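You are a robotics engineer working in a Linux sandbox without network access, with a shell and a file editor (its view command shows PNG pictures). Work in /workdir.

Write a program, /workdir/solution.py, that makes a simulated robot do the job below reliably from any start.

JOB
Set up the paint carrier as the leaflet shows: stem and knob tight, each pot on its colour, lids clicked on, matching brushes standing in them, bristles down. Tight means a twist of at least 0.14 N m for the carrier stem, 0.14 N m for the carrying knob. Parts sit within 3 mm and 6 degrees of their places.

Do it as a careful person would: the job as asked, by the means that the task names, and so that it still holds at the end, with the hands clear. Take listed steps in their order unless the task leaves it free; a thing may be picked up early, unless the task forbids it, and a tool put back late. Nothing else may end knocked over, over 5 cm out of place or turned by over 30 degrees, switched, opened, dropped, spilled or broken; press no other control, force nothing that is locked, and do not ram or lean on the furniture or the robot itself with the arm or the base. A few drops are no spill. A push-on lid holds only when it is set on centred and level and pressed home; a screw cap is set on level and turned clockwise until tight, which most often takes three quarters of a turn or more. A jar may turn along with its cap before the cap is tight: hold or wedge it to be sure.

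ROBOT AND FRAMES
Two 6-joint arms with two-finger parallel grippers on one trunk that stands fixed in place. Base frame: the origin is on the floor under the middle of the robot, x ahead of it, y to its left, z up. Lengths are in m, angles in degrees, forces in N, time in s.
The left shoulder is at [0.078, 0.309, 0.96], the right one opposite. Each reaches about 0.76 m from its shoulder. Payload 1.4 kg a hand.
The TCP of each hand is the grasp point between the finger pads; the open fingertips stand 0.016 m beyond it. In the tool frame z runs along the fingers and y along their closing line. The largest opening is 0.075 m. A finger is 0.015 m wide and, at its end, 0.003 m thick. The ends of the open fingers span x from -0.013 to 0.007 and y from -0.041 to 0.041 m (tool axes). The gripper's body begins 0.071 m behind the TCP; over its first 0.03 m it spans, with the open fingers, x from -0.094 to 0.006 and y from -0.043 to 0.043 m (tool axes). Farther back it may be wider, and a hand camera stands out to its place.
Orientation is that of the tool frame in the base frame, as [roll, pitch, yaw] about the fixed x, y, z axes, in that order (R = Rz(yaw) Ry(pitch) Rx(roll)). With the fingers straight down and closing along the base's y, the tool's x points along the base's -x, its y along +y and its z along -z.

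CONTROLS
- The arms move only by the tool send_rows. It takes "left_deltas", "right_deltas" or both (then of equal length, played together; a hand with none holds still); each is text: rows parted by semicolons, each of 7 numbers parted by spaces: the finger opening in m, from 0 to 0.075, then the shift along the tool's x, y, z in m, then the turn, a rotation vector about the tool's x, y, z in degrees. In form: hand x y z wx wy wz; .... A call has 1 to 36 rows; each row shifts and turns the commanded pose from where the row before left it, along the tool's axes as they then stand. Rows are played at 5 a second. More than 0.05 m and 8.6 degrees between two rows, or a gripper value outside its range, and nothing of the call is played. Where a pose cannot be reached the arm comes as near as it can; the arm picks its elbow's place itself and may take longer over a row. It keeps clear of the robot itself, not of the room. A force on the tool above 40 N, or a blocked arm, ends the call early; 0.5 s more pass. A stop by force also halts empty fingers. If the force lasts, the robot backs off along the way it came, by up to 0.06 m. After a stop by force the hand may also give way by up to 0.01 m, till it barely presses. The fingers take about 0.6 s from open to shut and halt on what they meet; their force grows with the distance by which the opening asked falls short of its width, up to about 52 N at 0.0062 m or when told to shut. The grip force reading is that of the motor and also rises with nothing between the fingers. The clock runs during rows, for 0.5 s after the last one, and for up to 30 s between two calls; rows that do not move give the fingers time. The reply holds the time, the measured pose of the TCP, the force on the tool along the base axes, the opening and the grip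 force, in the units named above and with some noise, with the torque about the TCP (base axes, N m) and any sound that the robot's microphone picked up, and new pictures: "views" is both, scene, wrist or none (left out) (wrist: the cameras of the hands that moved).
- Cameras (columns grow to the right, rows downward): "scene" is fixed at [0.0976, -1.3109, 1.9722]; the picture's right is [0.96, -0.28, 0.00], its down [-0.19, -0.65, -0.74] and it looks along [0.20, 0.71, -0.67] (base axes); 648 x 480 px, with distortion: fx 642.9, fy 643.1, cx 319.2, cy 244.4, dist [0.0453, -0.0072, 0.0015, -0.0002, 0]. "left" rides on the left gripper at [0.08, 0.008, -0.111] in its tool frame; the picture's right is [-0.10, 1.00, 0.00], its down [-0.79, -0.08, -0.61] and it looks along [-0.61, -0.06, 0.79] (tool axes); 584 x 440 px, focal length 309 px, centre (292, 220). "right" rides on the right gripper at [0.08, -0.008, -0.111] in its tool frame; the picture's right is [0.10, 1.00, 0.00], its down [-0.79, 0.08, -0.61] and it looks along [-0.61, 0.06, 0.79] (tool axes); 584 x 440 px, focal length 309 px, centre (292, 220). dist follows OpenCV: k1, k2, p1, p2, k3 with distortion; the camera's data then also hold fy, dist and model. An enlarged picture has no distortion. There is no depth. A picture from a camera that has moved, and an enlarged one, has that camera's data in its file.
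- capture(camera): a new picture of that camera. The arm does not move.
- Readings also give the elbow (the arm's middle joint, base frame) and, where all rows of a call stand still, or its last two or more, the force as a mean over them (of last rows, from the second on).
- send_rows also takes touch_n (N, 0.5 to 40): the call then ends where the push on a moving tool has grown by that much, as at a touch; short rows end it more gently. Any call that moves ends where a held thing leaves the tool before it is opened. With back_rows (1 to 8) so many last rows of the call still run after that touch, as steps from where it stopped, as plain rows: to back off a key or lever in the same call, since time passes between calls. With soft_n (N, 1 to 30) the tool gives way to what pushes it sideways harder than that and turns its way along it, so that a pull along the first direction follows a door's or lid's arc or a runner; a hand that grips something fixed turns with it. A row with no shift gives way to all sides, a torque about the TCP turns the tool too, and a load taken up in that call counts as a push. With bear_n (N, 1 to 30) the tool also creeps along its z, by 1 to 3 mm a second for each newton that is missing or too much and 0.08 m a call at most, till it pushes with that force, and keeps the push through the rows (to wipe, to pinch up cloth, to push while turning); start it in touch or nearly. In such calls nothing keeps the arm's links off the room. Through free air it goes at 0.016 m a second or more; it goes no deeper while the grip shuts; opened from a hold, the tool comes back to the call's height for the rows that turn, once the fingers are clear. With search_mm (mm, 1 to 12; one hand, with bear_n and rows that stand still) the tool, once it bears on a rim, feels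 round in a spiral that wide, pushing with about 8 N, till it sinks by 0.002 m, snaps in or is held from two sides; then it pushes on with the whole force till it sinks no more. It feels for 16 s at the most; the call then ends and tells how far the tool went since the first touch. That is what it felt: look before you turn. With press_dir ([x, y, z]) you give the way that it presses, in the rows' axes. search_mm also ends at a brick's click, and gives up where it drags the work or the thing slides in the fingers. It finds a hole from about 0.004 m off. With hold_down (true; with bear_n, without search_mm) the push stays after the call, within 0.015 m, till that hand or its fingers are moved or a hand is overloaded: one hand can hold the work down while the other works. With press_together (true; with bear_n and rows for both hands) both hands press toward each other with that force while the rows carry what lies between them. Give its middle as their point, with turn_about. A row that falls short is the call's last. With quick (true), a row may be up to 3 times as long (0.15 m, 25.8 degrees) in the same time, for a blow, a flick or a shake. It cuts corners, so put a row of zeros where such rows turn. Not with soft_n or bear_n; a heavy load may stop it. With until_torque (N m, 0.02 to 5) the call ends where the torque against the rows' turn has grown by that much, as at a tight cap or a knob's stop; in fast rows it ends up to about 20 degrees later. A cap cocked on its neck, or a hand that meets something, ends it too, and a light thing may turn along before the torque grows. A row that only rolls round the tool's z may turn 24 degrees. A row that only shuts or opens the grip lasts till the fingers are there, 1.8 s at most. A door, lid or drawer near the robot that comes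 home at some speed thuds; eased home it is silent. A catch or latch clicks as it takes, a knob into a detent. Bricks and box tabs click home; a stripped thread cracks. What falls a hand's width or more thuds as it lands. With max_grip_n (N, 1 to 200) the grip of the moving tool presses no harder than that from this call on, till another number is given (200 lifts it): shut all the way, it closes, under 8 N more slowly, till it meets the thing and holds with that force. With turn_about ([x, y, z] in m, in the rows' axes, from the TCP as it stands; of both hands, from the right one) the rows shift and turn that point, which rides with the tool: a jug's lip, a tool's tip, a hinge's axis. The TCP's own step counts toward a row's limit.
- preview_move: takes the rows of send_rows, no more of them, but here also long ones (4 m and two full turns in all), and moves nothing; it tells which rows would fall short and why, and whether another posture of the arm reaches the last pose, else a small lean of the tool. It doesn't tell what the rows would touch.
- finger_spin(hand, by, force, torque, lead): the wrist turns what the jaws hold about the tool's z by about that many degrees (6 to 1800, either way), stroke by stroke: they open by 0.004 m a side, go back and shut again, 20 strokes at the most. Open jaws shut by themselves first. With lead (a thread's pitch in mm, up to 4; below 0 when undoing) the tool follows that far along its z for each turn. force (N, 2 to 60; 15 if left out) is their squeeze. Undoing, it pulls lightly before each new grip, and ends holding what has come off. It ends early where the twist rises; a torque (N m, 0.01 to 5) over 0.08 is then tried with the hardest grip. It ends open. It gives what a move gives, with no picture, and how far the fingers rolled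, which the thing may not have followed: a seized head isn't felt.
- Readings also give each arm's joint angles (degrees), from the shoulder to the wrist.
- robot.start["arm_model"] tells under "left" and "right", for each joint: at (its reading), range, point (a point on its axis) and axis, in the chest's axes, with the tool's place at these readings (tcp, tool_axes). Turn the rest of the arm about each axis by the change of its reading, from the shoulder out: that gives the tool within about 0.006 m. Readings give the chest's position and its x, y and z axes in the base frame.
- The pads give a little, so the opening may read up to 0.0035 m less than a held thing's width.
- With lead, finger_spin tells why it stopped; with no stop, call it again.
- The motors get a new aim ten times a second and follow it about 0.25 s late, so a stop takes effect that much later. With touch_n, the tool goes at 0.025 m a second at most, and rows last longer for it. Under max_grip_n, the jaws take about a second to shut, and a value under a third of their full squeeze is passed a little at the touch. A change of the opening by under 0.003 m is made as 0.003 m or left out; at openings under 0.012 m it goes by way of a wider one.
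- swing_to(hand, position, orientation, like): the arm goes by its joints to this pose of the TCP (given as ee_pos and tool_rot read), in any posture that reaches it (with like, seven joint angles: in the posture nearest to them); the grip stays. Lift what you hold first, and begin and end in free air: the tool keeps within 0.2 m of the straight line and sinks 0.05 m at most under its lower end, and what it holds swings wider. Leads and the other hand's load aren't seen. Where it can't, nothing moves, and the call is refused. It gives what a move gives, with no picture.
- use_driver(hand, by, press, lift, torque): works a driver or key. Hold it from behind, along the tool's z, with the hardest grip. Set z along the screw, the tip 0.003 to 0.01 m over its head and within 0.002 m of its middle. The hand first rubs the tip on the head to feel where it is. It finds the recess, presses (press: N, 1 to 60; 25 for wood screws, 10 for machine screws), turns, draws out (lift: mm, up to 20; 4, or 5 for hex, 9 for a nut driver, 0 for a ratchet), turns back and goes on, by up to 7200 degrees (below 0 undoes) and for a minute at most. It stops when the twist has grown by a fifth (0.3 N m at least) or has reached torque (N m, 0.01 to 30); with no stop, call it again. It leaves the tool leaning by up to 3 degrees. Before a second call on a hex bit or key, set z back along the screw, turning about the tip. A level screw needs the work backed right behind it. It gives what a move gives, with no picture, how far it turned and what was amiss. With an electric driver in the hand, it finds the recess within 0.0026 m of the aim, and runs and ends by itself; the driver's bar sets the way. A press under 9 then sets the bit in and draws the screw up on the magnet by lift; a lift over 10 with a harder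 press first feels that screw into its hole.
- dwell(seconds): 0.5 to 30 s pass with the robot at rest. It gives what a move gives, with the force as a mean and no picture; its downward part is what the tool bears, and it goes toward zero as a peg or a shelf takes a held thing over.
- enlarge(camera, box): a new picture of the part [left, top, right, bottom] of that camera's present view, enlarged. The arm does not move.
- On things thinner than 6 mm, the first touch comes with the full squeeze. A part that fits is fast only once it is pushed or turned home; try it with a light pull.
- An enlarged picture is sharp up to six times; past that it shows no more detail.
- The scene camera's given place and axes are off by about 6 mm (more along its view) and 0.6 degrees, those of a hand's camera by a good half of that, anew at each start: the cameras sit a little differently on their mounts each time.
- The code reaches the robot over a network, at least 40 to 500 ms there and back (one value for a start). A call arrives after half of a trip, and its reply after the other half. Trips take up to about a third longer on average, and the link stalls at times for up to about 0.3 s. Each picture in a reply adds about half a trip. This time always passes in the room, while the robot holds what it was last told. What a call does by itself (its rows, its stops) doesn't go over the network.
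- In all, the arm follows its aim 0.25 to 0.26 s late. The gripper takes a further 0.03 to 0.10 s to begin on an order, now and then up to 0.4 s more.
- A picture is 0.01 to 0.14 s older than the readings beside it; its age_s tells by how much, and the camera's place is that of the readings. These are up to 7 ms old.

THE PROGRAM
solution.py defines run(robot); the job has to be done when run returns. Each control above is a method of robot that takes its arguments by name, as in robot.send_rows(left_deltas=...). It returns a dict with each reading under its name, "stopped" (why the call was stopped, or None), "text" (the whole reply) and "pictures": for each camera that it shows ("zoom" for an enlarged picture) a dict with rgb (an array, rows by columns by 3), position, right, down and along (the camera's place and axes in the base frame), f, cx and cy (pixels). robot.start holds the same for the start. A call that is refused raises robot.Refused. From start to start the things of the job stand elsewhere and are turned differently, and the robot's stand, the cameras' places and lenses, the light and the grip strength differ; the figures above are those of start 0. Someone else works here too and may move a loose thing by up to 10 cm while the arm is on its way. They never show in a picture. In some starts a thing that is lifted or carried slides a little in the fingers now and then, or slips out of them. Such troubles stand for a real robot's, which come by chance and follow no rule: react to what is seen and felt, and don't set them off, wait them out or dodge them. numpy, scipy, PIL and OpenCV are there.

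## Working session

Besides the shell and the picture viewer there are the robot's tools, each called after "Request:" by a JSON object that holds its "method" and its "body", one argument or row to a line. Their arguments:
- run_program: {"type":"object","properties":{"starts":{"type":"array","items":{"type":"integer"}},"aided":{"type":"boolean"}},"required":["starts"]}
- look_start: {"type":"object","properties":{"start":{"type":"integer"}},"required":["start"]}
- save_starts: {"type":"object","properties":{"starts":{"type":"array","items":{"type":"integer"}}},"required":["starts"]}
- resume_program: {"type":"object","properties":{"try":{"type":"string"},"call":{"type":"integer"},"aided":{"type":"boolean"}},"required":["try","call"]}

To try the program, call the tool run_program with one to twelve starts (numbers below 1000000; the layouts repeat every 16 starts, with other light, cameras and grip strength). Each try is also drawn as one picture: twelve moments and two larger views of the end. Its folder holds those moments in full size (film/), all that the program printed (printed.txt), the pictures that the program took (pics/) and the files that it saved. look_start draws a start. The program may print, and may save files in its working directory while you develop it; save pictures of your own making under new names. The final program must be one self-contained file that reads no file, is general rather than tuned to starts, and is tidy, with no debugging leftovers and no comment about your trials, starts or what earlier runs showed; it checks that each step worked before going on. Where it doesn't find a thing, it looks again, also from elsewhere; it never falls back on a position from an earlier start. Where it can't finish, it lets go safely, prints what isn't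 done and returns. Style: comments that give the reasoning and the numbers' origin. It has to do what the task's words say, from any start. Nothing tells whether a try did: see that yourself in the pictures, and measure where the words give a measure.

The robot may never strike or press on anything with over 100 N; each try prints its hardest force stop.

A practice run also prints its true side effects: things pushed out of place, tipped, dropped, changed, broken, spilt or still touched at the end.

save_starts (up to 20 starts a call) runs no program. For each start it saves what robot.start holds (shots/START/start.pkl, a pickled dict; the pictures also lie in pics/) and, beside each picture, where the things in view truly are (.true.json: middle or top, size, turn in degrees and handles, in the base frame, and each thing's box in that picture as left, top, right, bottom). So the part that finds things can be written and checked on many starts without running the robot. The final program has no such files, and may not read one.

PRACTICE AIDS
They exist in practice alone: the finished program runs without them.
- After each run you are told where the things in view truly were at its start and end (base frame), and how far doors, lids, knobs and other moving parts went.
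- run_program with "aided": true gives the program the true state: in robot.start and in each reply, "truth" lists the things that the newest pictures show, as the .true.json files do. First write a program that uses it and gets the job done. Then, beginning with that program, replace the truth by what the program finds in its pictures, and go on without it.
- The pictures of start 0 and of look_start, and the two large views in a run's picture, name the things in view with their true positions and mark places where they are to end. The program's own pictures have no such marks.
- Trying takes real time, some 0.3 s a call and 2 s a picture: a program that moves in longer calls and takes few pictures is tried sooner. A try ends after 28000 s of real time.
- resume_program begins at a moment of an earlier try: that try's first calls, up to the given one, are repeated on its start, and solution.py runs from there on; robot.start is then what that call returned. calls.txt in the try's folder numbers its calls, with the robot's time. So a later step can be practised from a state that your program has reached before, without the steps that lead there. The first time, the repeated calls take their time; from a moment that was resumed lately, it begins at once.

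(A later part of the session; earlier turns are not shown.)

```bash
cd /workdir; ls; ls dev dev/src runs; wc -l dev/src/*.py; cat dev/build.sh; cat dev/devlib.py; cat solution.py
```

```text
dev
pics
runs
shots
solution.py
start0
dev:
__pycache__
basefit.py
basefit2.py
build.sh
col.py
devlib.py
errfit.py
errfit2.py
fk1.py
fric.py
grip.py
lib0.py
m.png
m2.png
mont.py
plat.py
poses.pkl
prof.py
proffit.py
proffit2.py
relook.py
sc0.png
sc1.png
sc2.png
sc3.png
sol.py
src
steps.py
stiff.py
t_vis.py
wview.py

dev/src:
05_trace.py
10_geometry.py
20_vision.py
30_world.py
35_ground.py
40_arm.py
50_paths.py
60_survey.py
70_grips.py
80_skills.py
85_screw.py

runs:
002_start12
003_start9
004_start15
004_start6
005_start15
006_start15
007_start15
007_start6
008_start6
009_start6
010_start6
011_start6
012_start6
013_start6
014_start6
015_start6
    1 dev/src/05_trace.py
  237 dev/src/10_geometry.py
  353 dev/src/20_vision.py
  282 dev/src/30_world.py
   90 dev/src/35_ground.py
  193 dev/src/40_arm.py
  123 dev/src/50_paths.py
  104 dev/src/60_survey.py
   60 dev/src/70_grips.py
  101 dev/src/80_skills.py
   60 dev/src/85_screw.py
 1604 total
cd /workdir; cat dev/src/[0-9]*.py > dev/sol.py
import sys,pickle,time,traceback,os,copy; sys.path.insert(0,'/workdir/dev')
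import sol
from sol import *
from lib0 import Rec
np.set_printoptions(linewidth=200,suppress=True,precision=2)
LOG=[None]; ROB=[None]
def note(*a):
    if LOG[0] is None: LOG[0]=open('notes.txt','w')
    r=ROB[0]
    print('[%d %.0fs]'%(len(r.log)-1,r.last['time']) if r else '',*a,file=LOG[0]); LOG[0].flush()
def draw(W,arm,pic):
    im=np.clip(pic.rgb[...,::-1]*255,0,255).astype(np.uint8).copy()
    for p in W.parts:
        if p.state=='loose': T=inverse(arm.camera())@p.pose; o=W.outline(arm,W.members(p))
        elif p is arm.holding: T=p.pose; o=Outline([(p,np.eye(4))],[],True)
        else: continue
        if T[2,3]<-0.1 or length(T[:3,3])>0.7: continue
        for u in pic.project(o.points(pic,T)[0]): cv2.circle(im,(int(u[0]*16),int(u[1]*16)),10,(0,0,255) if p.misses else (255,0,255) if p.state=='held' else (255,255,0),-1,cv2.LINE_AA,4)
    return im
def dump(W,name):
    keep=[(a.robot,getattr(a,'latest',None)) for a in W.arms]
    for a in W.arms: a.robot=a.latest=None
    pickle.dump(W,open(name,'wb'))
    for a,k in zip(W.arms,keep): a.robot,a.latest=k
_look=Arm.look
def look(self,close_up=None):
    n=len(ROB[0].log); os.makedirs('w',exist_ok=True); dump(self.world,'w/%04d.pkl'%n)
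    t=time.process_time(); seen=_look(self,close_up); W=self.world
    note('look',n,self.side,'%.2f'%(time.process_time()-t),'seen',len(seen),'base' if W.base in seen else '','LOAD-UNSEEN' if self.holding is not None and self.holding not in seen else '','lost',sum(p.state=='lost' for p in W.parts),[str(p) for p in W.parts if p.misses] or '')
    return seen
Arm.look=look
USUAL=('_ee_pos','_tool_rot','_force','force','_torque','_opening','angles','_elbow','z of','position','axes','time','text','pictures','truth','real')
def extra(r): return {k:v for k,v in r.items() if not k.endswith(USUAL) and v}
_send=Arm.send
def send(self,path,options):
    try: return _send(self,path,options)
    finally:
        r=ROB[0].log[-1][2]
        if extra(r): note('   !',extra(r))
Arm.send=send
def wrap_run(main):
    def run(robot):
        rob=ROB[0]=Rec(robot)
        try: main(rob)
        except Exception: note(traceback.format_exc()); print(traceback.format_exc()[-300:])
        finally: rob.save()
    return run
sol.trace=note
def revive(robot,path):
    W=pickle.load(open('/workdir/runs/'+path,'rb'))
    for a in W.arms: a.robot=robot
    if 'left_ee_pos' not in robot.start: robot.dwell(seconds=.5)
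    for a in W.arms: a.take_readings(robot.last)
    return W
def tr(*names):
    for l in ROB[0].log[::-1][:2]:
        T=[(t['name'][-8:],t['centre'],t['yaw'],t['tilt']) for t in l[2].get('truth',[]) if any(n in t['name'] for n in names) and (t['centre'][2]>.76)]
        if T: return T
import sys; sys.path.insert(0,'/workdir/dev')
from devlib import *
def best(W,parts,wells=None):
    out=[]
    for p in parts:
        for w in (wells or [p.well]):
            for a in W.arms:
                c=Options(a,p,p.pose).cost+Options(a,p,W.base.pose@p.seat(w),None,HANDLING[p.kind].entry+.02).cost
                out.append((c.min(),len(out),a,p,w,HANDLING[p.kind].grips[c.argmin()],c))
    o=min(out); note('best',o[2].side,str(o[3]),o[4],o[6]); return o[2:6]
def probe(W,a,p,w,g,fmax,step=1.5,low=-3):
    pick_up(a,p,g); note('held',place_of(a.mount()@p.pose)/MM,place_of(inverse(g))/MM,a.opening)
    line_up(a,p.seat(w)); note(tr(p.kind,'base')); seat=W.base.pose@p.seat(w)
    for h in np.arange(HANDLING[p.kind].entry/MM+1,low,-step):
        a.correct(over(a,seat,max(h*MM,offset_from(a,seat)[0][2]-step*MM)),SLOW,rest=2); note(h,offset_from(a,seat)[0]/MM,a.force)
        if a.force[2]>fmax: break
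    look_at_load(a); note('in',offset_from(a,W.base.pose@p.seat(w))[0]/MM,tr(p.kind,'base'))
    a.glide(raised(a.tool(),-.0005)); let_go(a); p.state='fitted'; p.pose=p.seat(w); p.well=w
    a.look(); note('released',tr(p.kind,'base'))
@wrap_run
def run(robot):
    W=revive(robot,'013_start6/s3.pkl')
    probe(W,*best(W,[W.knob]),8,2); screw_down(W,W.knob); W.arms[0].look(); note(tr('knob','stem','base')); dump(W,'knob.pkl'); note('KNOB DONE')
    for i in range(2):
        a,p,w,g=best(W,[p for p in W.pots if p.state=='loose']); probe(W,a,p,w,g,8,3,-9)
    dump(W,'pot.pkl'); note('POT DONE')
    a,p,w,g=best(W,W.lids,[p.well for p in W.pots if p.state=='fitted']); probe(W,a,p,w,g,28,1.5,-18); dump(W,'lid.pkl'); note('LID DONE')
    probe(W,*best(W,[W.brushes[w]]),6,6,-8); dump(W,'brush.pkl'); note('BRUSH DONE')
```

```bash
cd /workdir; cat dev/src/00*.py dev/src/05*.py dev/src/10*.py
```

```text
def trace(*a): pass
import itertools

import cv2
import numpy as np
from scipy.linalg import block_diag
from scipy.spatial.distance import cdist
from scipy.spatial.transform import Rotation

MM = 0.001
DEG = np.pi / 180
UP = np.array([0.0, 0.0, 1.0])


# ======================================================================================
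# Poses.  A pose is a 4 x 4 matrix, a twist is (rotation vector, shift).  Most helpers
# also take stacks of them.
# ======================================================================================

def shift(vector):
    vector = np.asarray(vector, float)
    pose = np.tile(np.eye(4), vector.shape[:-1] + (1, 1))
    pose[..., :3, 3] = vector
    return pose


def turn(axis, angle):
    """Rotation about the axis 'x', 'y' or 'z'."""
    angle = np.asarray(angle, float)
    i, j = {"x": (1, 2), "y": (2, 0), "z": (0, 1)}[axis]
    pose = np.tile(np.eye(4), angle.shape + (1, 1))
    pose[..., i, i] = pose[..., j, j] = np.cos(angle)
    pose[..., j, i] = np.sin(angle)
    pose[..., i, j] = -np.sin(angle)
    return pose


inverse = np.linalg.inv


def place_of(pose):
    return pose[..., :3, 3]


def length(vector):
    return np.sqrt(np.sum(np.square(vector), axis=-1))


def unit(vector):
    return vector / np.maximum(length(vector), 1e-12)[..., None]


def wrap(angle):
    return (angle + np.pi) % (2 * np.pi) - np.pi


def heading(vector):
    return np.arctan2(vector[..., 1], vector[..., 0])


def apply(pose, points):
    """Points (n x 3) of the pose's own frame, in the outer frame."""
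    return points @ np.swapaxes(pose[..., :3, :3], -1, -2) + pose[..., None, :3, 3]


def raised(pose, height):
    return shift(np.multiply.outer(height, UP)) @ pose


def nudge(pose, twist):
    """The pose turned about its own origin and shifted, both in the outer axes."""
    twist = np.asarray(twist, float)
    out = shift(place_of(pose) + twist[..., 3:])
    out[..., :3, :3] = Rotation.from_rotvec(twist[..., :3]).as_matrix() @ pose[..., :3, :3]
    return out


def difference(goal, pose):
    """The twist that nudges pose onto goal."""
    spin = Rotation.from_matrix(goal[..., :3, :3] @ np.swapaxes(pose[..., :3, :3], -1, -2))
    return np.concatenate([spin.as_rotvec(), place_of(goal) - place_of(pose)], axis=-1)


def lever(offset):
    """Matrix that carries a twist over to a point at this offset on the same body."""
    out = np.eye(6)
    out[3:, :3] = np.cross(offset, np.eye(3))
    return out


def tilt_of(pose):
    return np.arccos(np.clip(pose[2, 2], -1, 1))


def aligned(pose, axis):
    """The pose turned the shortest way till its z lies along axis."""
    cross = np.cross(pose[:3, 2], axis)
    angle = np.arctan2(length(cross), pose[:3, 2] @ axis)
    return nudge(pose, np.r_[unit(cross) * angle, 0, 0, 0])


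def tool_pose(position, yaw, lean):
    """Tool with a level closing line that faces yaw (camera behind) and leans forward."""
    return shift(position) @ turn("z", yaw) @ turn("y", np.pi - np.asarray(lean))


def circle(radius, height, count):
    angle = np.arange(count) * 2 * np.pi / count
    return np.c_[radius * np.cos(angle), radius * np.sin(angle), np.full(count, height)]


def corners(low, high):
    return np.array(list(itertools.product(*zip(low, high))), float)


# ======================================================================================
# The robot's build.  Link lengths and ranges are those of robot.start["arm_model"], put
# in closed form; the hand's outline is measured in enlarged pictures of it.
# ======================================================================================

SIDES = {"left": 1, "right": -1}
SHOULDER_OUT, UPPER_ARM, WRIST_LINK = 0.020, 0.264, 0.074
FOREARM = np.array([-0.060, 0.0, 0.245])
WRIST_TO_TCP = np.array([0.044, 0.0, 0.1663])
# The elbow is straight at 14 degrees; nearer to that than 22 its angle is ill-conditioned.
JOINT_LOW = np.array([-148, -88, 22, -88, 2, -118]) * DEG
JOINT_HIGH = np.array([173, 118, 175, 88, 178, 118]) * DEG

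# A finger from tip to root: tool z, tool x of its front edge, thickness.
FINGER = np.array([[16, -6, 3], [0, -19, 6], [-20, -35, 11], [-42, -56, 19], [-52, -75, 24],
                   [-58, -96, 24], [-70, -96, 24]]) * MM
FINGER_BACK = 0.007
WIDE_OPEN = 0.075


def shoulder(sign):
    return np.array([0.06, 0.3 * sign, 0.96])


def link_frames(sign, joints):
    """Frames after each of the six joints, and that of the tool."""
    q = np.moveaxis(joints, -1, 0)
    steps = [shift(shoulder(sign)) @ turn("z", -sign * q[0]),
             shift([SHOULDER_OUT, 0, 0]) @ turn("y", q[1]),
             shift([0, 0, UPPER_ARM]) @ turn("y", q[2]),
             shift(FOREARM) @ turn("y", q[3]),
             shift([0, 0, WRIST_LINK]) @ turn("x", -sign * (q[4] - np.pi / 2)),
             turn("z", -sign * q[5]),
             shift(WRIST_TO_TCP)]
    return list(itertools.accumulate(steps, np.matmul))


def forward(sign, joints):
    return link_frames(sign, joints)[-1]


def joints_for(sign, pose):
    """Joint angles (elbow up) for a tool pose.  Out of reach, the elbow leaves its range."""
    wrist = place_of(pose) - pose[..., :3, :3] @ WRIST_TO_TCP - shoulder(sign)
    swing = heading(wrist)
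    axes = turn("z", -swing) @ pose
    pitch = np.arctan2(axes[..., 0, 2], axes[..., 2, 2]) % (2 * np.pi)
    sideways = np.arcsin(np.clip(axes[..., 1, 2], -1, 1))
    roll = np.arctan2(axes[..., 1, 0], axes[..., 1, 1])
    out = length(wrist[..., :2]) - SHOULDER_OUT - WRIST_LINK * np.sin(pitch)
    high = wrist[..., 2] - WRIST_LINK * np.cos(pitch)
    fore = length(FOREARM)
    cosine = (out ** 2 + high ** 2 - UPPER_ARM ** 2 - fore ** 2) / (2 * UPPER_ARM * fore)
    bend = np.arccos(np.clip(cosine, -1, 1))
    upper = np.arctan2(out, high) - np.arctan2(fore * np.sin(bend), UPPER_ARM + fore * np.cos(bend))
    elbow = bend + np.arctan2(-FOREARM[0], FOREARM[2])
    return np.stack([-sign * swing, upper, elbow, pitch - upper - elbow,
                     np.pi / 2 + sign * sideways, -sign * roll], axis=-1)


def joint_room(joints):
    """The least angle that any joint has left to its end."""
    return np.minimum(joints - JOINT_LOW, JOINT_HIGH - joints).min(axis=-1)


def joint_axes(sign, joints):
    """A point on each joint's axis, the axis, and the tool's pose."""
    frames = link_frames(sign, joints)
    columns = zip(frames, (2, 1, 1, 1, 0, 2), (-sign, 1, 1, 1, -sign, -sign))
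    axes = np.array([frame[:3, column] * way for frame, column, way in columns])
    return place_of(np.array(frames[:6])), axes, frames[6]


def weight_torques(sign, joints):
    """Rough torques of the arm's own weight; only their pattern matters, for the sag."""
    at, axes, tool = joint_axes(sign, joints)
    torques = np.zeros(6)
    for centre, kilograms, carriers in (((at[1] + at[2]) / 2, 1.5, 2), ((at[2] + at[3]) / 2, 1.0, 3),
                                        (at[4], 0.5, 4), (at[4] + 0.06 * tool[:3, 2], 1.1, 5)):
        moments = np.cross(centre - at[:carriers], -9.81 * kilograms * UP)
        torques[:carriers] += np.sum(axes[:carriers] * moments, axis=1)
    return torques


def finger_section(z):
    """Front edge and thickness of a finger at this tool z."""
    return [np.interp(-z, -FINGER[:, 0], FINGER[:, column]) for column in (1, 2)]


def hand_balls(sign, opening):
    """The hand as balls (x, y, z, radius) in the tool frame: fingers, body, camera."""
    balls = []
    for z in np.array([14.5, 8, 1, -7, -16, -26, -37, -49, -62]) * MM:
        front, thick = finger_section(z)
        count = 2 + int((FINGER_BACK - front - thick) / max(0.8 * thick, 0.008))
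        for x in np.linspace(FINGER_BACK - 0.4 * thick, front + 0.5 * thick, count):
            balls += [(x, way * (opening + thick) / 2, z, thick / 2) for way in (1, -1)]
    balls += [(x, y, -0.079, 0.011) for x in np.linspace(-0.086, -0.002, 5)
              for y in np.linspace(-0.035, 0.035, 5)]
    balls += [(-0.044, 0, z, 0.032) for z in (-0.11, -0.135, -0.16, -0.185)]
    balls += [(x, 0.008 * sign, -0.122, 0.009) for x in (0.0, 0.02, 0.04, 0.06)]
    balls += [(-0.080, 0, -0.098, 0.018), (0.087, 0.009 * sign, -0.120, 0.018)]
    return np.array(balls)


def link_balls(sign, joints):
    """Centres and radii of balls round the upper arm, forearm and wrist motors."""
    frames = link_frames(sign, joints)
    centres = [apply(frames[1], np.linspace([0, 0, 0.04], [0, 0, UPPER_ARM], 5)),
               apply(frames[2], np.linspace([FOREARM[0], 0, 0], FOREARM, 6)),
               apply(frames[3], np.array([[-0.045, 0, 0.04], [-0.045, 0, WRIST_LINK],
                                          [-0.075, 0, WRIST_LINK]]))]
    return np.concatenate(centres, axis=-2), np.full(14, 0.04)


def hand_blocks(opening):
    """Convex pieces of the hand (corner points, tool frame) that its own camera sees."""
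    blocks = [corners([-0.094, -0.045, -0.087], [0.007, 0.045, -0.066])]
    for way, pair in itertools.product((1, -1), zip(FINGER, FINGER[1:])):
        blocks.append(np.vstack([corners([front, way * opening / 2, z],
                                         [FINGER_BACK, way * (opening / 2 + thick), z])
                                 for z, front, thick in pair]))
    return blockscat: 'dev/src/00*.py': No such file or directory
```

```bash
cd /workdir; cat dev/src/20*.py
```

```text
# ======================================================================================
# The kit.  Every part is a solid of revolution; its frame sits at the middle of its
# foot (a brush: at the tip of the bristles) with z along the axis.  Sizes are in mm and
# come from outlines fitted to enlarged pictures of the parts.
# ======================================================================================

# Colour classes.  The paints are in the order of the wells, anticlockwise from above.
RED, YELLOW, GREEN, BLUE, PURPLE, ORANGE, WOOD, WHITE, TRAY, OTHER = range(10)
PAINTS = (RED, YELLOW, GREEN, BLUE, PURPLE)
PAINT_NAMES = dict(zip(PAINTS, ("red", "yellow", "green", "blue", "purple")))

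# Convex bodies as rings (radius, height).
PROFILES = {
    "base": [(103, 0), (104, 1), (104, 28.5), (102.5, 30)],
    "stem": [(12.5, 0), (14, 1.5), (14, 85), (13, 86)],
    "knob": [(11, 0), (14.5, 0.9), (17.4, 3.5), (19.4, 7.5), (20, 12), (20, 19.6), (19.3, 23.5),
             (17.1, 27), (13.8, 29.3), (10, 30)],
    "pot": [(23.8, 0), (24.2, 0.5), (24.2, 54)],
    "lid": [(27.3, 0), (27.3, 15.2), (26.5, 16)],
    "brush": [(5.3, 33.5), (5.4, 100), (4.8, 132), (3.4, 135), (0.5, 136)],
    "bristles": [(3, 0), (4.5, 4), (5, 10), (4.8, 16)],
}
PROFILES = {kind: np.array(rings, float) * MM for kind, rings in PROFILES.items()}
BASE_TOP, WELL_FLOOR, WELL_CIRCLE = 0.030, 0.015, 0.068
WELL_MOUTH = (0.0246, 0.0290)
WELL_SPOT = (0.0168, 0.0150)
POT_MOUTH = (0.0228, 0.054)
LID_HOLE = (0.0063, 0.0105)
STUD = (0.004, 0.012)
LID_SEAT = 0.044
TRAY_FLOOR, TRAY_RIM = 0.004, 0.010
REST_STATIONS, REST_SIZE = (0.038, 0.108), (0.008, 0.022, 0.040)


def well_centre(paint):
    angle = paint * 2 * np.pi / len(PAINTS)
    return WELL_CIRCLE * np.array([np.cos(angle), np.sin(angle), 0.0])


class Part:
    """One part of the kit and what is believed about it."""

    def __init__(self, kind, colour):
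        self.kind, self.colour = kind, colour
        self.radius, self.height = PROFILES[kind].max(axis=0)
        self.well = colour if colour in PAINTS else None
        self.state = "lost"     # lost, loose, held or fitted
        self.pose = None        # loose: in the world; held: in the hand's camera; fitted: in the base
        self.misses = 0

    def __str__(self):
        return f"{PAINT_NAMES[self.colour]} {self.kind}" if self.colour in PAINTS else self.kind

    def seat(self, well=None):
        """Where the leaflet has this part, in the base's frame."""
        if self.kind in ("stem", "knob"):
            return shift(UP * (BASE_TOP + (self.kind == "knob") * PROFILES["stem"][-1, 1]))
        height = WELL_FLOOR + {"pot": 0.0, "lid": LID_SEAT, "brush": 0.002}[self.kind]
        return shift(well_centre(self.well if well is None else well) + height * UP)

    def solids(self, pose):
        out = [Cylinder(pose, self.radius, self.height)]
        if self.kind in ("base", "stem"):
            out.append(Cylinder(pose @ shift(UP * self.height), *STUD))
        return out

    def middle(self, pose):
        return place_of(pose) + pose[..., :3, 2] * self.height / 2

    def skin(self, pose):
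        """Points on the part's surface, about 0.012 m apart."""
        heights = np.linspace(0, self.height, 2 + int(self.height / 0.012))
        return apply(pose, np.vstack([circle(self.radius, z, 4 + int(self.radius / 0.0025)) for z in heights]))

    def balls(self, pose):
        points = self.skin(pose)
        return np.c_[points, np.zeros(len(points))]


class Cylinder:
    def __init__(self, pose, radius, height):
        self.into = inverse(pose @ shift(UP * height / 2))
        self.radius, self.half = radius, height / 2

    def distance(self, points):
        p = apply(self.into, points)
        side, end = np.hypot(p[..., 0], p[..., 1]) - self.radius, np.abs(p[..., 2]) - self.half
        return np.hypot(np.maximum(side, 0), np.maximum(end, 0)) + np.minimum(np.maximum(side, end), 0)

    def hides(self, eye, points):
        """Which sight lines from the eye to the points pass through it (or within 1.5 mm)."""
        start = apply(self.into, eye[None])[0]
        way = apply(self.into, points) - start + 1e-9
        square = way[:, 0] ** 2 + way[:, 1] ** 2
        nearest = -(way[:, :2] @ start[:2]) / square
        chord = nearest ** 2 - (start[:2] @ start[:2] - (self.radius + 0.0015) ** 2) / square
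        half_chord = np.sqrt(np.maximum(chord, 0))
        ends = (np.array([[-self.half], [self.half]]) - start[2]) / way[:, 2]
        enter = np.maximum(np.maximum(nearest - half_chord, ends.min(axis=0)), 0)
        leave = np.minimum(np.minimum(nearest + half_chord, ends.max(axis=0)), 0.98)
        return enter < leave


class Box:
    def __init__(self, pose, size):
        self.into, self.half = inverse(pose), np.asarray(size) / 2

    def distance(self, points):
        out = np.abs(apply(self.into, points)) - self.half
        return length(np.maximum(out, 0)) + np.minimum(out.max(axis=-1), 0)

    def hides(self, eye, points):
        start = apply(self.into, eye[None])[0]
        way = apply(self.into, points) - start + 1e-9
        ends = np.array([(-self.half - start) / way, (self.half - start) / way])
        return np.maximum(ends.min(axis=0).max(axis=1), 0) < np.minimum(ends.max(axis=0).min(axis=1), 1)


class Balls:
    def __init__(self, centres, radii):
        self.centres, self.radii = centres, radii

    def distance(self, points):
        gaps = cdist(points.reshape(-1, 3), self.centres) - self.radii
        return gaps.min(axis=1).reshape(points.shape[:-1])

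    def hides(self, eye, points):
        ways, centres = points - eye, self.centres - eye
        share = np.clip(ways @ centres.T / np.sum(ways ** 2, axis=1)[:, None], 0, 1)
        return np.any(length(share[..., None] * ways[:, None] - centres) < self.radii, axis=1)


# ======================================================================================
# Vision.  A part is measured by laying its predicted outline on the edges in a picture.
# ======================================================================================

def white_level(rgb):
    """The table's colour in a whole hand-camera picture.

    The gripper's body fills the lower edge and is neutral grey, which takes out the
    camera's cast well enough to tell the bright neutral pixels from the pale blue trays."""
    body = np.median(rgb[385:430, 150:400].reshape(-1, 3), axis=0) + 1.0
    small = cv2.resize(rgb, None, fx=0.25, fy=0.25, interpolation=cv2.INTER_AREA).reshape(-1, 3)
    ratio = small / body
    neutral = (ratio.max(axis=1) > 1.6) & (np.ptp(ratio, axis=1) < 0.14 * ratio.max(axis=1))
    return np.median(small[neutral], axis=0) if neutral.mean() > 0.03 else 2.8 * body * [1.02, 1, 0.95]


def classify(rgb):
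    """Colour class of each pixel of a balanced picture (the table at 0.7).  The limits lie
    in the gaps between the kit's clusters of hue and saturation."""
    hue, saturation, value = cv2.split(cv2.cvtColor(rgb, cv2.COLOR_RGB2HSV))
    label = np.full(hue.shape, OTHER, np.uint8)
    label[(saturation < 0.15) & (value > 0.33)] = WHITE
    for colour, low, high, least, darkest in (
            (TRAY, 185, 226, 0.15, 0.25), (WOOD, 18, 50, 0.17, 0.2), (RED, -20, 10, 0.35, 0.08),
            (ORANGE, 10, 23, 0.45, 0.2), (ORANGE, 10, 30, 0.63, 0.2), (YELLOW, 41, 65, 0.42, 0.2),
            (YELLOW, 33, 65, 0.65, 0.08), (GREEN, 95, 165, 0.3, 0.06), (BLUE, 216, 244, 0.46, 0.08),
            (PURPLE, 250, 300, 0.3, 0.08)):
        label[((hue - low) % 360 < high - low) & (saturation > least) & (value > darkest)] = colour
    return label


class Picture:
    """A hand camera's picture, balanced and classified, with the hand masked out."""

    def __init__(self, shot, white, tool_in_camera, opening):
        self.f = shot["f"]
        self.centre = np.array([shot["cx"], shot["cy"]]) - 0.5
        self.rgb = cv2.GaussianBlur((shot["rgb"] * (0.7 / white)).astype(np.float32), (0, 0), 0.8)
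        self.label = classify(self.rgb)
        blocks = [apply(tool_in_camera, block) for block in hand_blocks(opening)]
        self.above_palm, self.free = self.outside(blocks[:1]), self.outside(blocks)

    def outside(self, blocks):
        """Mask of the pixels that miss these convex blocks, by 1.5 mm at the fingertips."""
        mask = np.ones(self.label.shape, np.uint8)
        for block in blocks:
            cv2.fillConvexPoly(mask, cv2.convexHull(self.project(block).astype(np.int32)), 0)
        rim = 2 * int(round(self.f / 100)) + 1
        return cv2.erode(mask, np.ones((rim, rim), np.uint8), borderValue=0)

    def project(self, points):
        """Pixels of points given in the camera's frame."""
        return self.centre + self.f * points[..., :2] / np.maximum(points[..., 2:], 0.005)

    def rays(self, pixels):
        slopes = (np.asarray(pixels, float) - self.centre) / self.f
        return np.concatenate([slopes, np.ones(slopes.shape[:-1] + (1,))], axis=-1)

    @staticmethod
    def at(image, pixels):
        columns = np.clip(np.rint(pixels[..., 0]), 0, image.shape[1] - 1).astype(int)
        return image[np.clip(np.rint(pixels[..., 1]), 0, image.shape[0] - 1).astype(int), columns]


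class Outline:
    """The contours of a rigid group of parts, as points that a picture can be asked about.

    members: (part, its pose in the group's frame).  in_the_way: solids in the camera's frame.
    The camera looks in between the fingers, so these hide nothing of a part that they hold."""

    def __init__(self, members, in_the_way, held=False):
        self.members, self.in_the_way, self.held = members, in_the_way, held

    @staticmethod
    def silhouette(rings, pose, colour, spacing):
        """Points on the silhouette of a convex body, spacing (an angle) apart."""
        cloud = apply(pose, np.vstack([circle(radius, height, 72) for radius, height in rings]))
        facing = aligned(np.eye(4), unit(cloud.mean(axis=0)))[:3, :3]
        seen = cloud @ facing
        flat = seen[:, :2] / np.maximum(seen[:, 2:], 0.005)
        hull = cv2.convexHull((1000 * flat).astype(np.float32), returnPoints=False)[:, 0]
        loop = cloud[np.r_[hull, hull[0]]]
        along = np.r_[0, np.cumsum(length(np.diff(unit(loop), axis=0)))]
        stations = np.linspace(0, along[-1], int(np.clip(along[-1] / spacing, 16, 200)), endpoint=False)
        points, ahead = (np.column_stack([np.interp(s, along, column) for column in loop.T])
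                         for s in (stations, stations + 1e-4))
        outward = np.cross(ahead - points, points)
        outward *= np.sign(outward @ -cloud.mean(axis=0))[:, None]
        return points, outward, np.full(len(points), colour)

    @staticmethod
    def rim(size, pose, colour, colour_inside, spacing, mouth=None):
        """Points on a circular edge that faces the camera, as far as they show through mouth."""
        eye = place_of(inverse(pose))
        count = int(np.clip(2 * np.pi * size[0] / length(eye) / spacing, 10, 90))
        points = circle(*size, count)
        shown = np.full(count, eye[2] - size[1] > 0.15 * length(eye))
        if mouth is not None:
            passing = points + (eye - points) * (mouth[1] - size[1]) / (eye[2] - size[1])
            shown &= length(passing[:, :2]) < mouth[0] - 0.002
        tangents = np.cross(UP, points[shown]) @ pose[:3, :3].T
        points = apply(pose, points[shown])
        outward = np.cross(points, tangents) * (1 if colour_inside else -1)
        return points, outward, np.full(len(points), colour)

    def curves(self, part, pose, spacing):
        yield self.silhouette(PROFILES[part.kind], pose, part.colour, spacing)
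        if part.kind == "base":
            filled = {other.well for other, _ in self.members}
            for paint in set(PAINTS) - filled:
                well = pose @ shift(well_centre(paint))
                yield self.rim(WELL_MOUTH, well, WOOD, False, spacing)
                yield self.rim(WELL_SPOT, well, paint, True, spacing, WELL_MOUTH)
        elif part.kind == "pot":
            yield self.rim(POT_MOUTH, pose, part.colour, True, spacing)
        elif part.kind == "lid":
            yield self.rim(LID_HOLE, pose, WHITE, False, spacing, (0.018, part.height))
        elif part.kind == "brush":
            yield self.silhouette(PROFILES["bristles"], pose, WOOD, spacing)

    def points(self, picture, pose):
        """Visible contour points (camera frame), their normals in the picture, the colour on
        their inner side, and the share of the contour that is visible."""
        placed = [(part, pose @ local) for part, local in self.members]
        solids = [(part, solid) for part, at in placed for solid in part.solids(at)]
        shown = picture.above_palm if self.held else picture.free
        found, total = [], 0
        for part, at in placed:
            points, outward, colour = map(np.concatenate, zip(*self.curves(part, at, 4.0 / picture.f)))
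            total += len(points)
            keep = np.flatnonzero((points[:, 2] > 0.02) & (picture.at(shown, picture.project(points)) > 0))
            for solid in self.in_the_way + [solid for owner, solid in solids if owner is not part]:
                keep = keep[~solid.hides(np.zeros(3), points[keep])]
            found.append((points[keep], outward[keep], colour[keep]))
        points, outward, colour = map(np.concatenate, zip(*found))
        return points, unit(outward[:, :2]), colour, len(points) / total

    def slide(self, picture, pose, spread):
        """Rough fit: slides the outline over the picture to where the colours agree best.
        spread is the covariance of the pose.  Gives the agreement (0 to 1) and the new pose."""
        points, normal, colour, _ = self.points(picture, pose)
        if len(points) < 8:
            return 0.0, pose
        every = 1 + len(points) // 160
        points, normal, colour = points[::every], normal[::every], colour[::every]
        moves = pixel_motion(picture, np.tile(points.mean(axis=0), (2, 1)), np.eye(2), pose)
        doubt = moves @ spread @ moves.T + 0.5 * np.eye(2)
        reach = np.clip(3 * np.sqrt(np.diag(doubt)), 3, 110)
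        step = max(1.0, reach.max() / 18)
        axes = [step * np.arange(-(r // step), r // step + 1) for r in reach]
        offsets = np.stack(np.meshgrid(*axes), axis=-1).reshape(-1, 2)
        pixels = picture.project(points) + offsets[:, None]
        inner, outer = (picture.at(picture.label, pixels + way * (1.5 + step / 2) * normal) == colour
                        for way in (-1, 1))
        agreement = np.mean(inner * np.where(outer, 0.3, 1.0), axis=1)
        best = np.argmax(agreement - 0.003 * np.sum(offsets @ inverse(doubt) * offsets, axis=1))
        return agreement[best], nudge(pose, spread @ moves.T @ np.linalg.solve(doubt, offsets[best]))

    def fit(self, pictures, guess, spread):
        """The pose at which the outline lies on the edges of all pictures, or None."""
        _, pose = self.slide(pictures[0], guess, spread)
        if length(place_of(pose) - place_of(guess)) > 0.004:
            _, pose = self.slide(pictures[0], pose, spread / 9)
        stiffness = inverse(spread)
        for reach in (6.0, 4.0, 2.5, 2.0):
            rows, gaps, scale, total = [], [], [], 0
            for picture in pictures:
                points, normal, colour, _ = self.points(picture, pose)
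                if len(points):
                    zoom = np.sqrt(picture.f / pictures[0].f)
                    gap, valid = find_edges(picture, picture.project(points), normal, colour, reach * zoom)
                    rows.append(pixel_motion(picture, points, normal, pose)[valid])
                    gaps.append(gap[valid])
                    scale.append(np.full(valid.sum(), zoom * reach / 3.5))
                    total += len(points)
            if sum(map(len, gaps)) < 8:
                return None
            rows, gaps, scale = map(np.concatenate, (rows, gaps, scale))
            twist, pull = np.zeros(6), stiffness @ difference(guess, pose)
            for softness in (3, 1.5, 1, 1):
                # Cauchy weights; an edge point is good to about 0.6 px, neighbours not independent.
                weight = 1 / (1 + ((gaps - rows @ twist) / (softness * scale)) ** 2) / 0.6 ** 2
                information = (rows.T * weight) @ rows
                twist = np.linalg.solve(information + stiffness, (rows.T * weight) @ gaps + pull)
            pose, left = nudge(pose, twist), gaps - rows @ twist
        return Match(pose, information, (rows.T * weight) @ left, np.sum(np.abs(left) < 2 * scale) / total)


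class Match:
    """A fitted pose (camera frame), what the edges alone say about a twist of it (information
    and gradient), and the share of the outline that lies on an edge."""

    def __init__(self, pose, information, gradient, support):
        self.pose, self.information, self.gradient, self.support = pose, information, gradient, support


def pixel_motion(picture, points, directions, pose):
    """How far each point's pixel moves along its direction for a twist of the pose."""
    slope = np.c_[directions, -np.sum(directions * points[:, :2], axis=1) / points[:, 2]]
    slope *= picture.f / points[:, 2:]
    return np.c_[np.cross(points - place_of(pose), slope), slope]


def find_edges(picture, pixels, normal, colour, reach):
    """Distance along each normal to the nearest clear edge with the right colour inside."""
    offsets = 0.5 * np.arange(-int(2 * reach) - 6, int(2 * reach) + 7)
    probes = (pixels[:, None] + normal[:, None] * offsets[:, None]).astype(np.float32)
    rgb = cv2.remap(picture.rgb, probes[..., 0], probes[..., 1], cv2.INTER_CUBIC,
                    borderMode=cv2.BORDER_REPLICATE)
    contrast = length(np.gradient(rgb, 0.5, axis=1))
    own = picture.at(picture.label, probes) == colour[:, None]
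    before, here, after = contrast[:, 5:-7], contrast[:, 6:-6], contrast[:, 7:-5]
    score = np.sqrt(np.minimum(here, 0.15)) * np.exp(-0.5 * (offsets[6:-6] / reach) ** 2)
    score *= (here >= before) & (here > after) & (here > 0.015) & (own[:, :-12] | own[:, 2:-10])
    score *= np.where(own[:, 11:-1], 0.45, 1.0)
    index = np.arange(len(pixels)), score.argmax(axis=1)
    bend = np.minimum(before[index] - 2 * here[index] + after[index], -1e-9)
    gap = offsets[6 + index[1]] + 0.25 * np.clip((before[index] - after[index]) / bend, -1, 1)
    return gap, score[index] > 0
```

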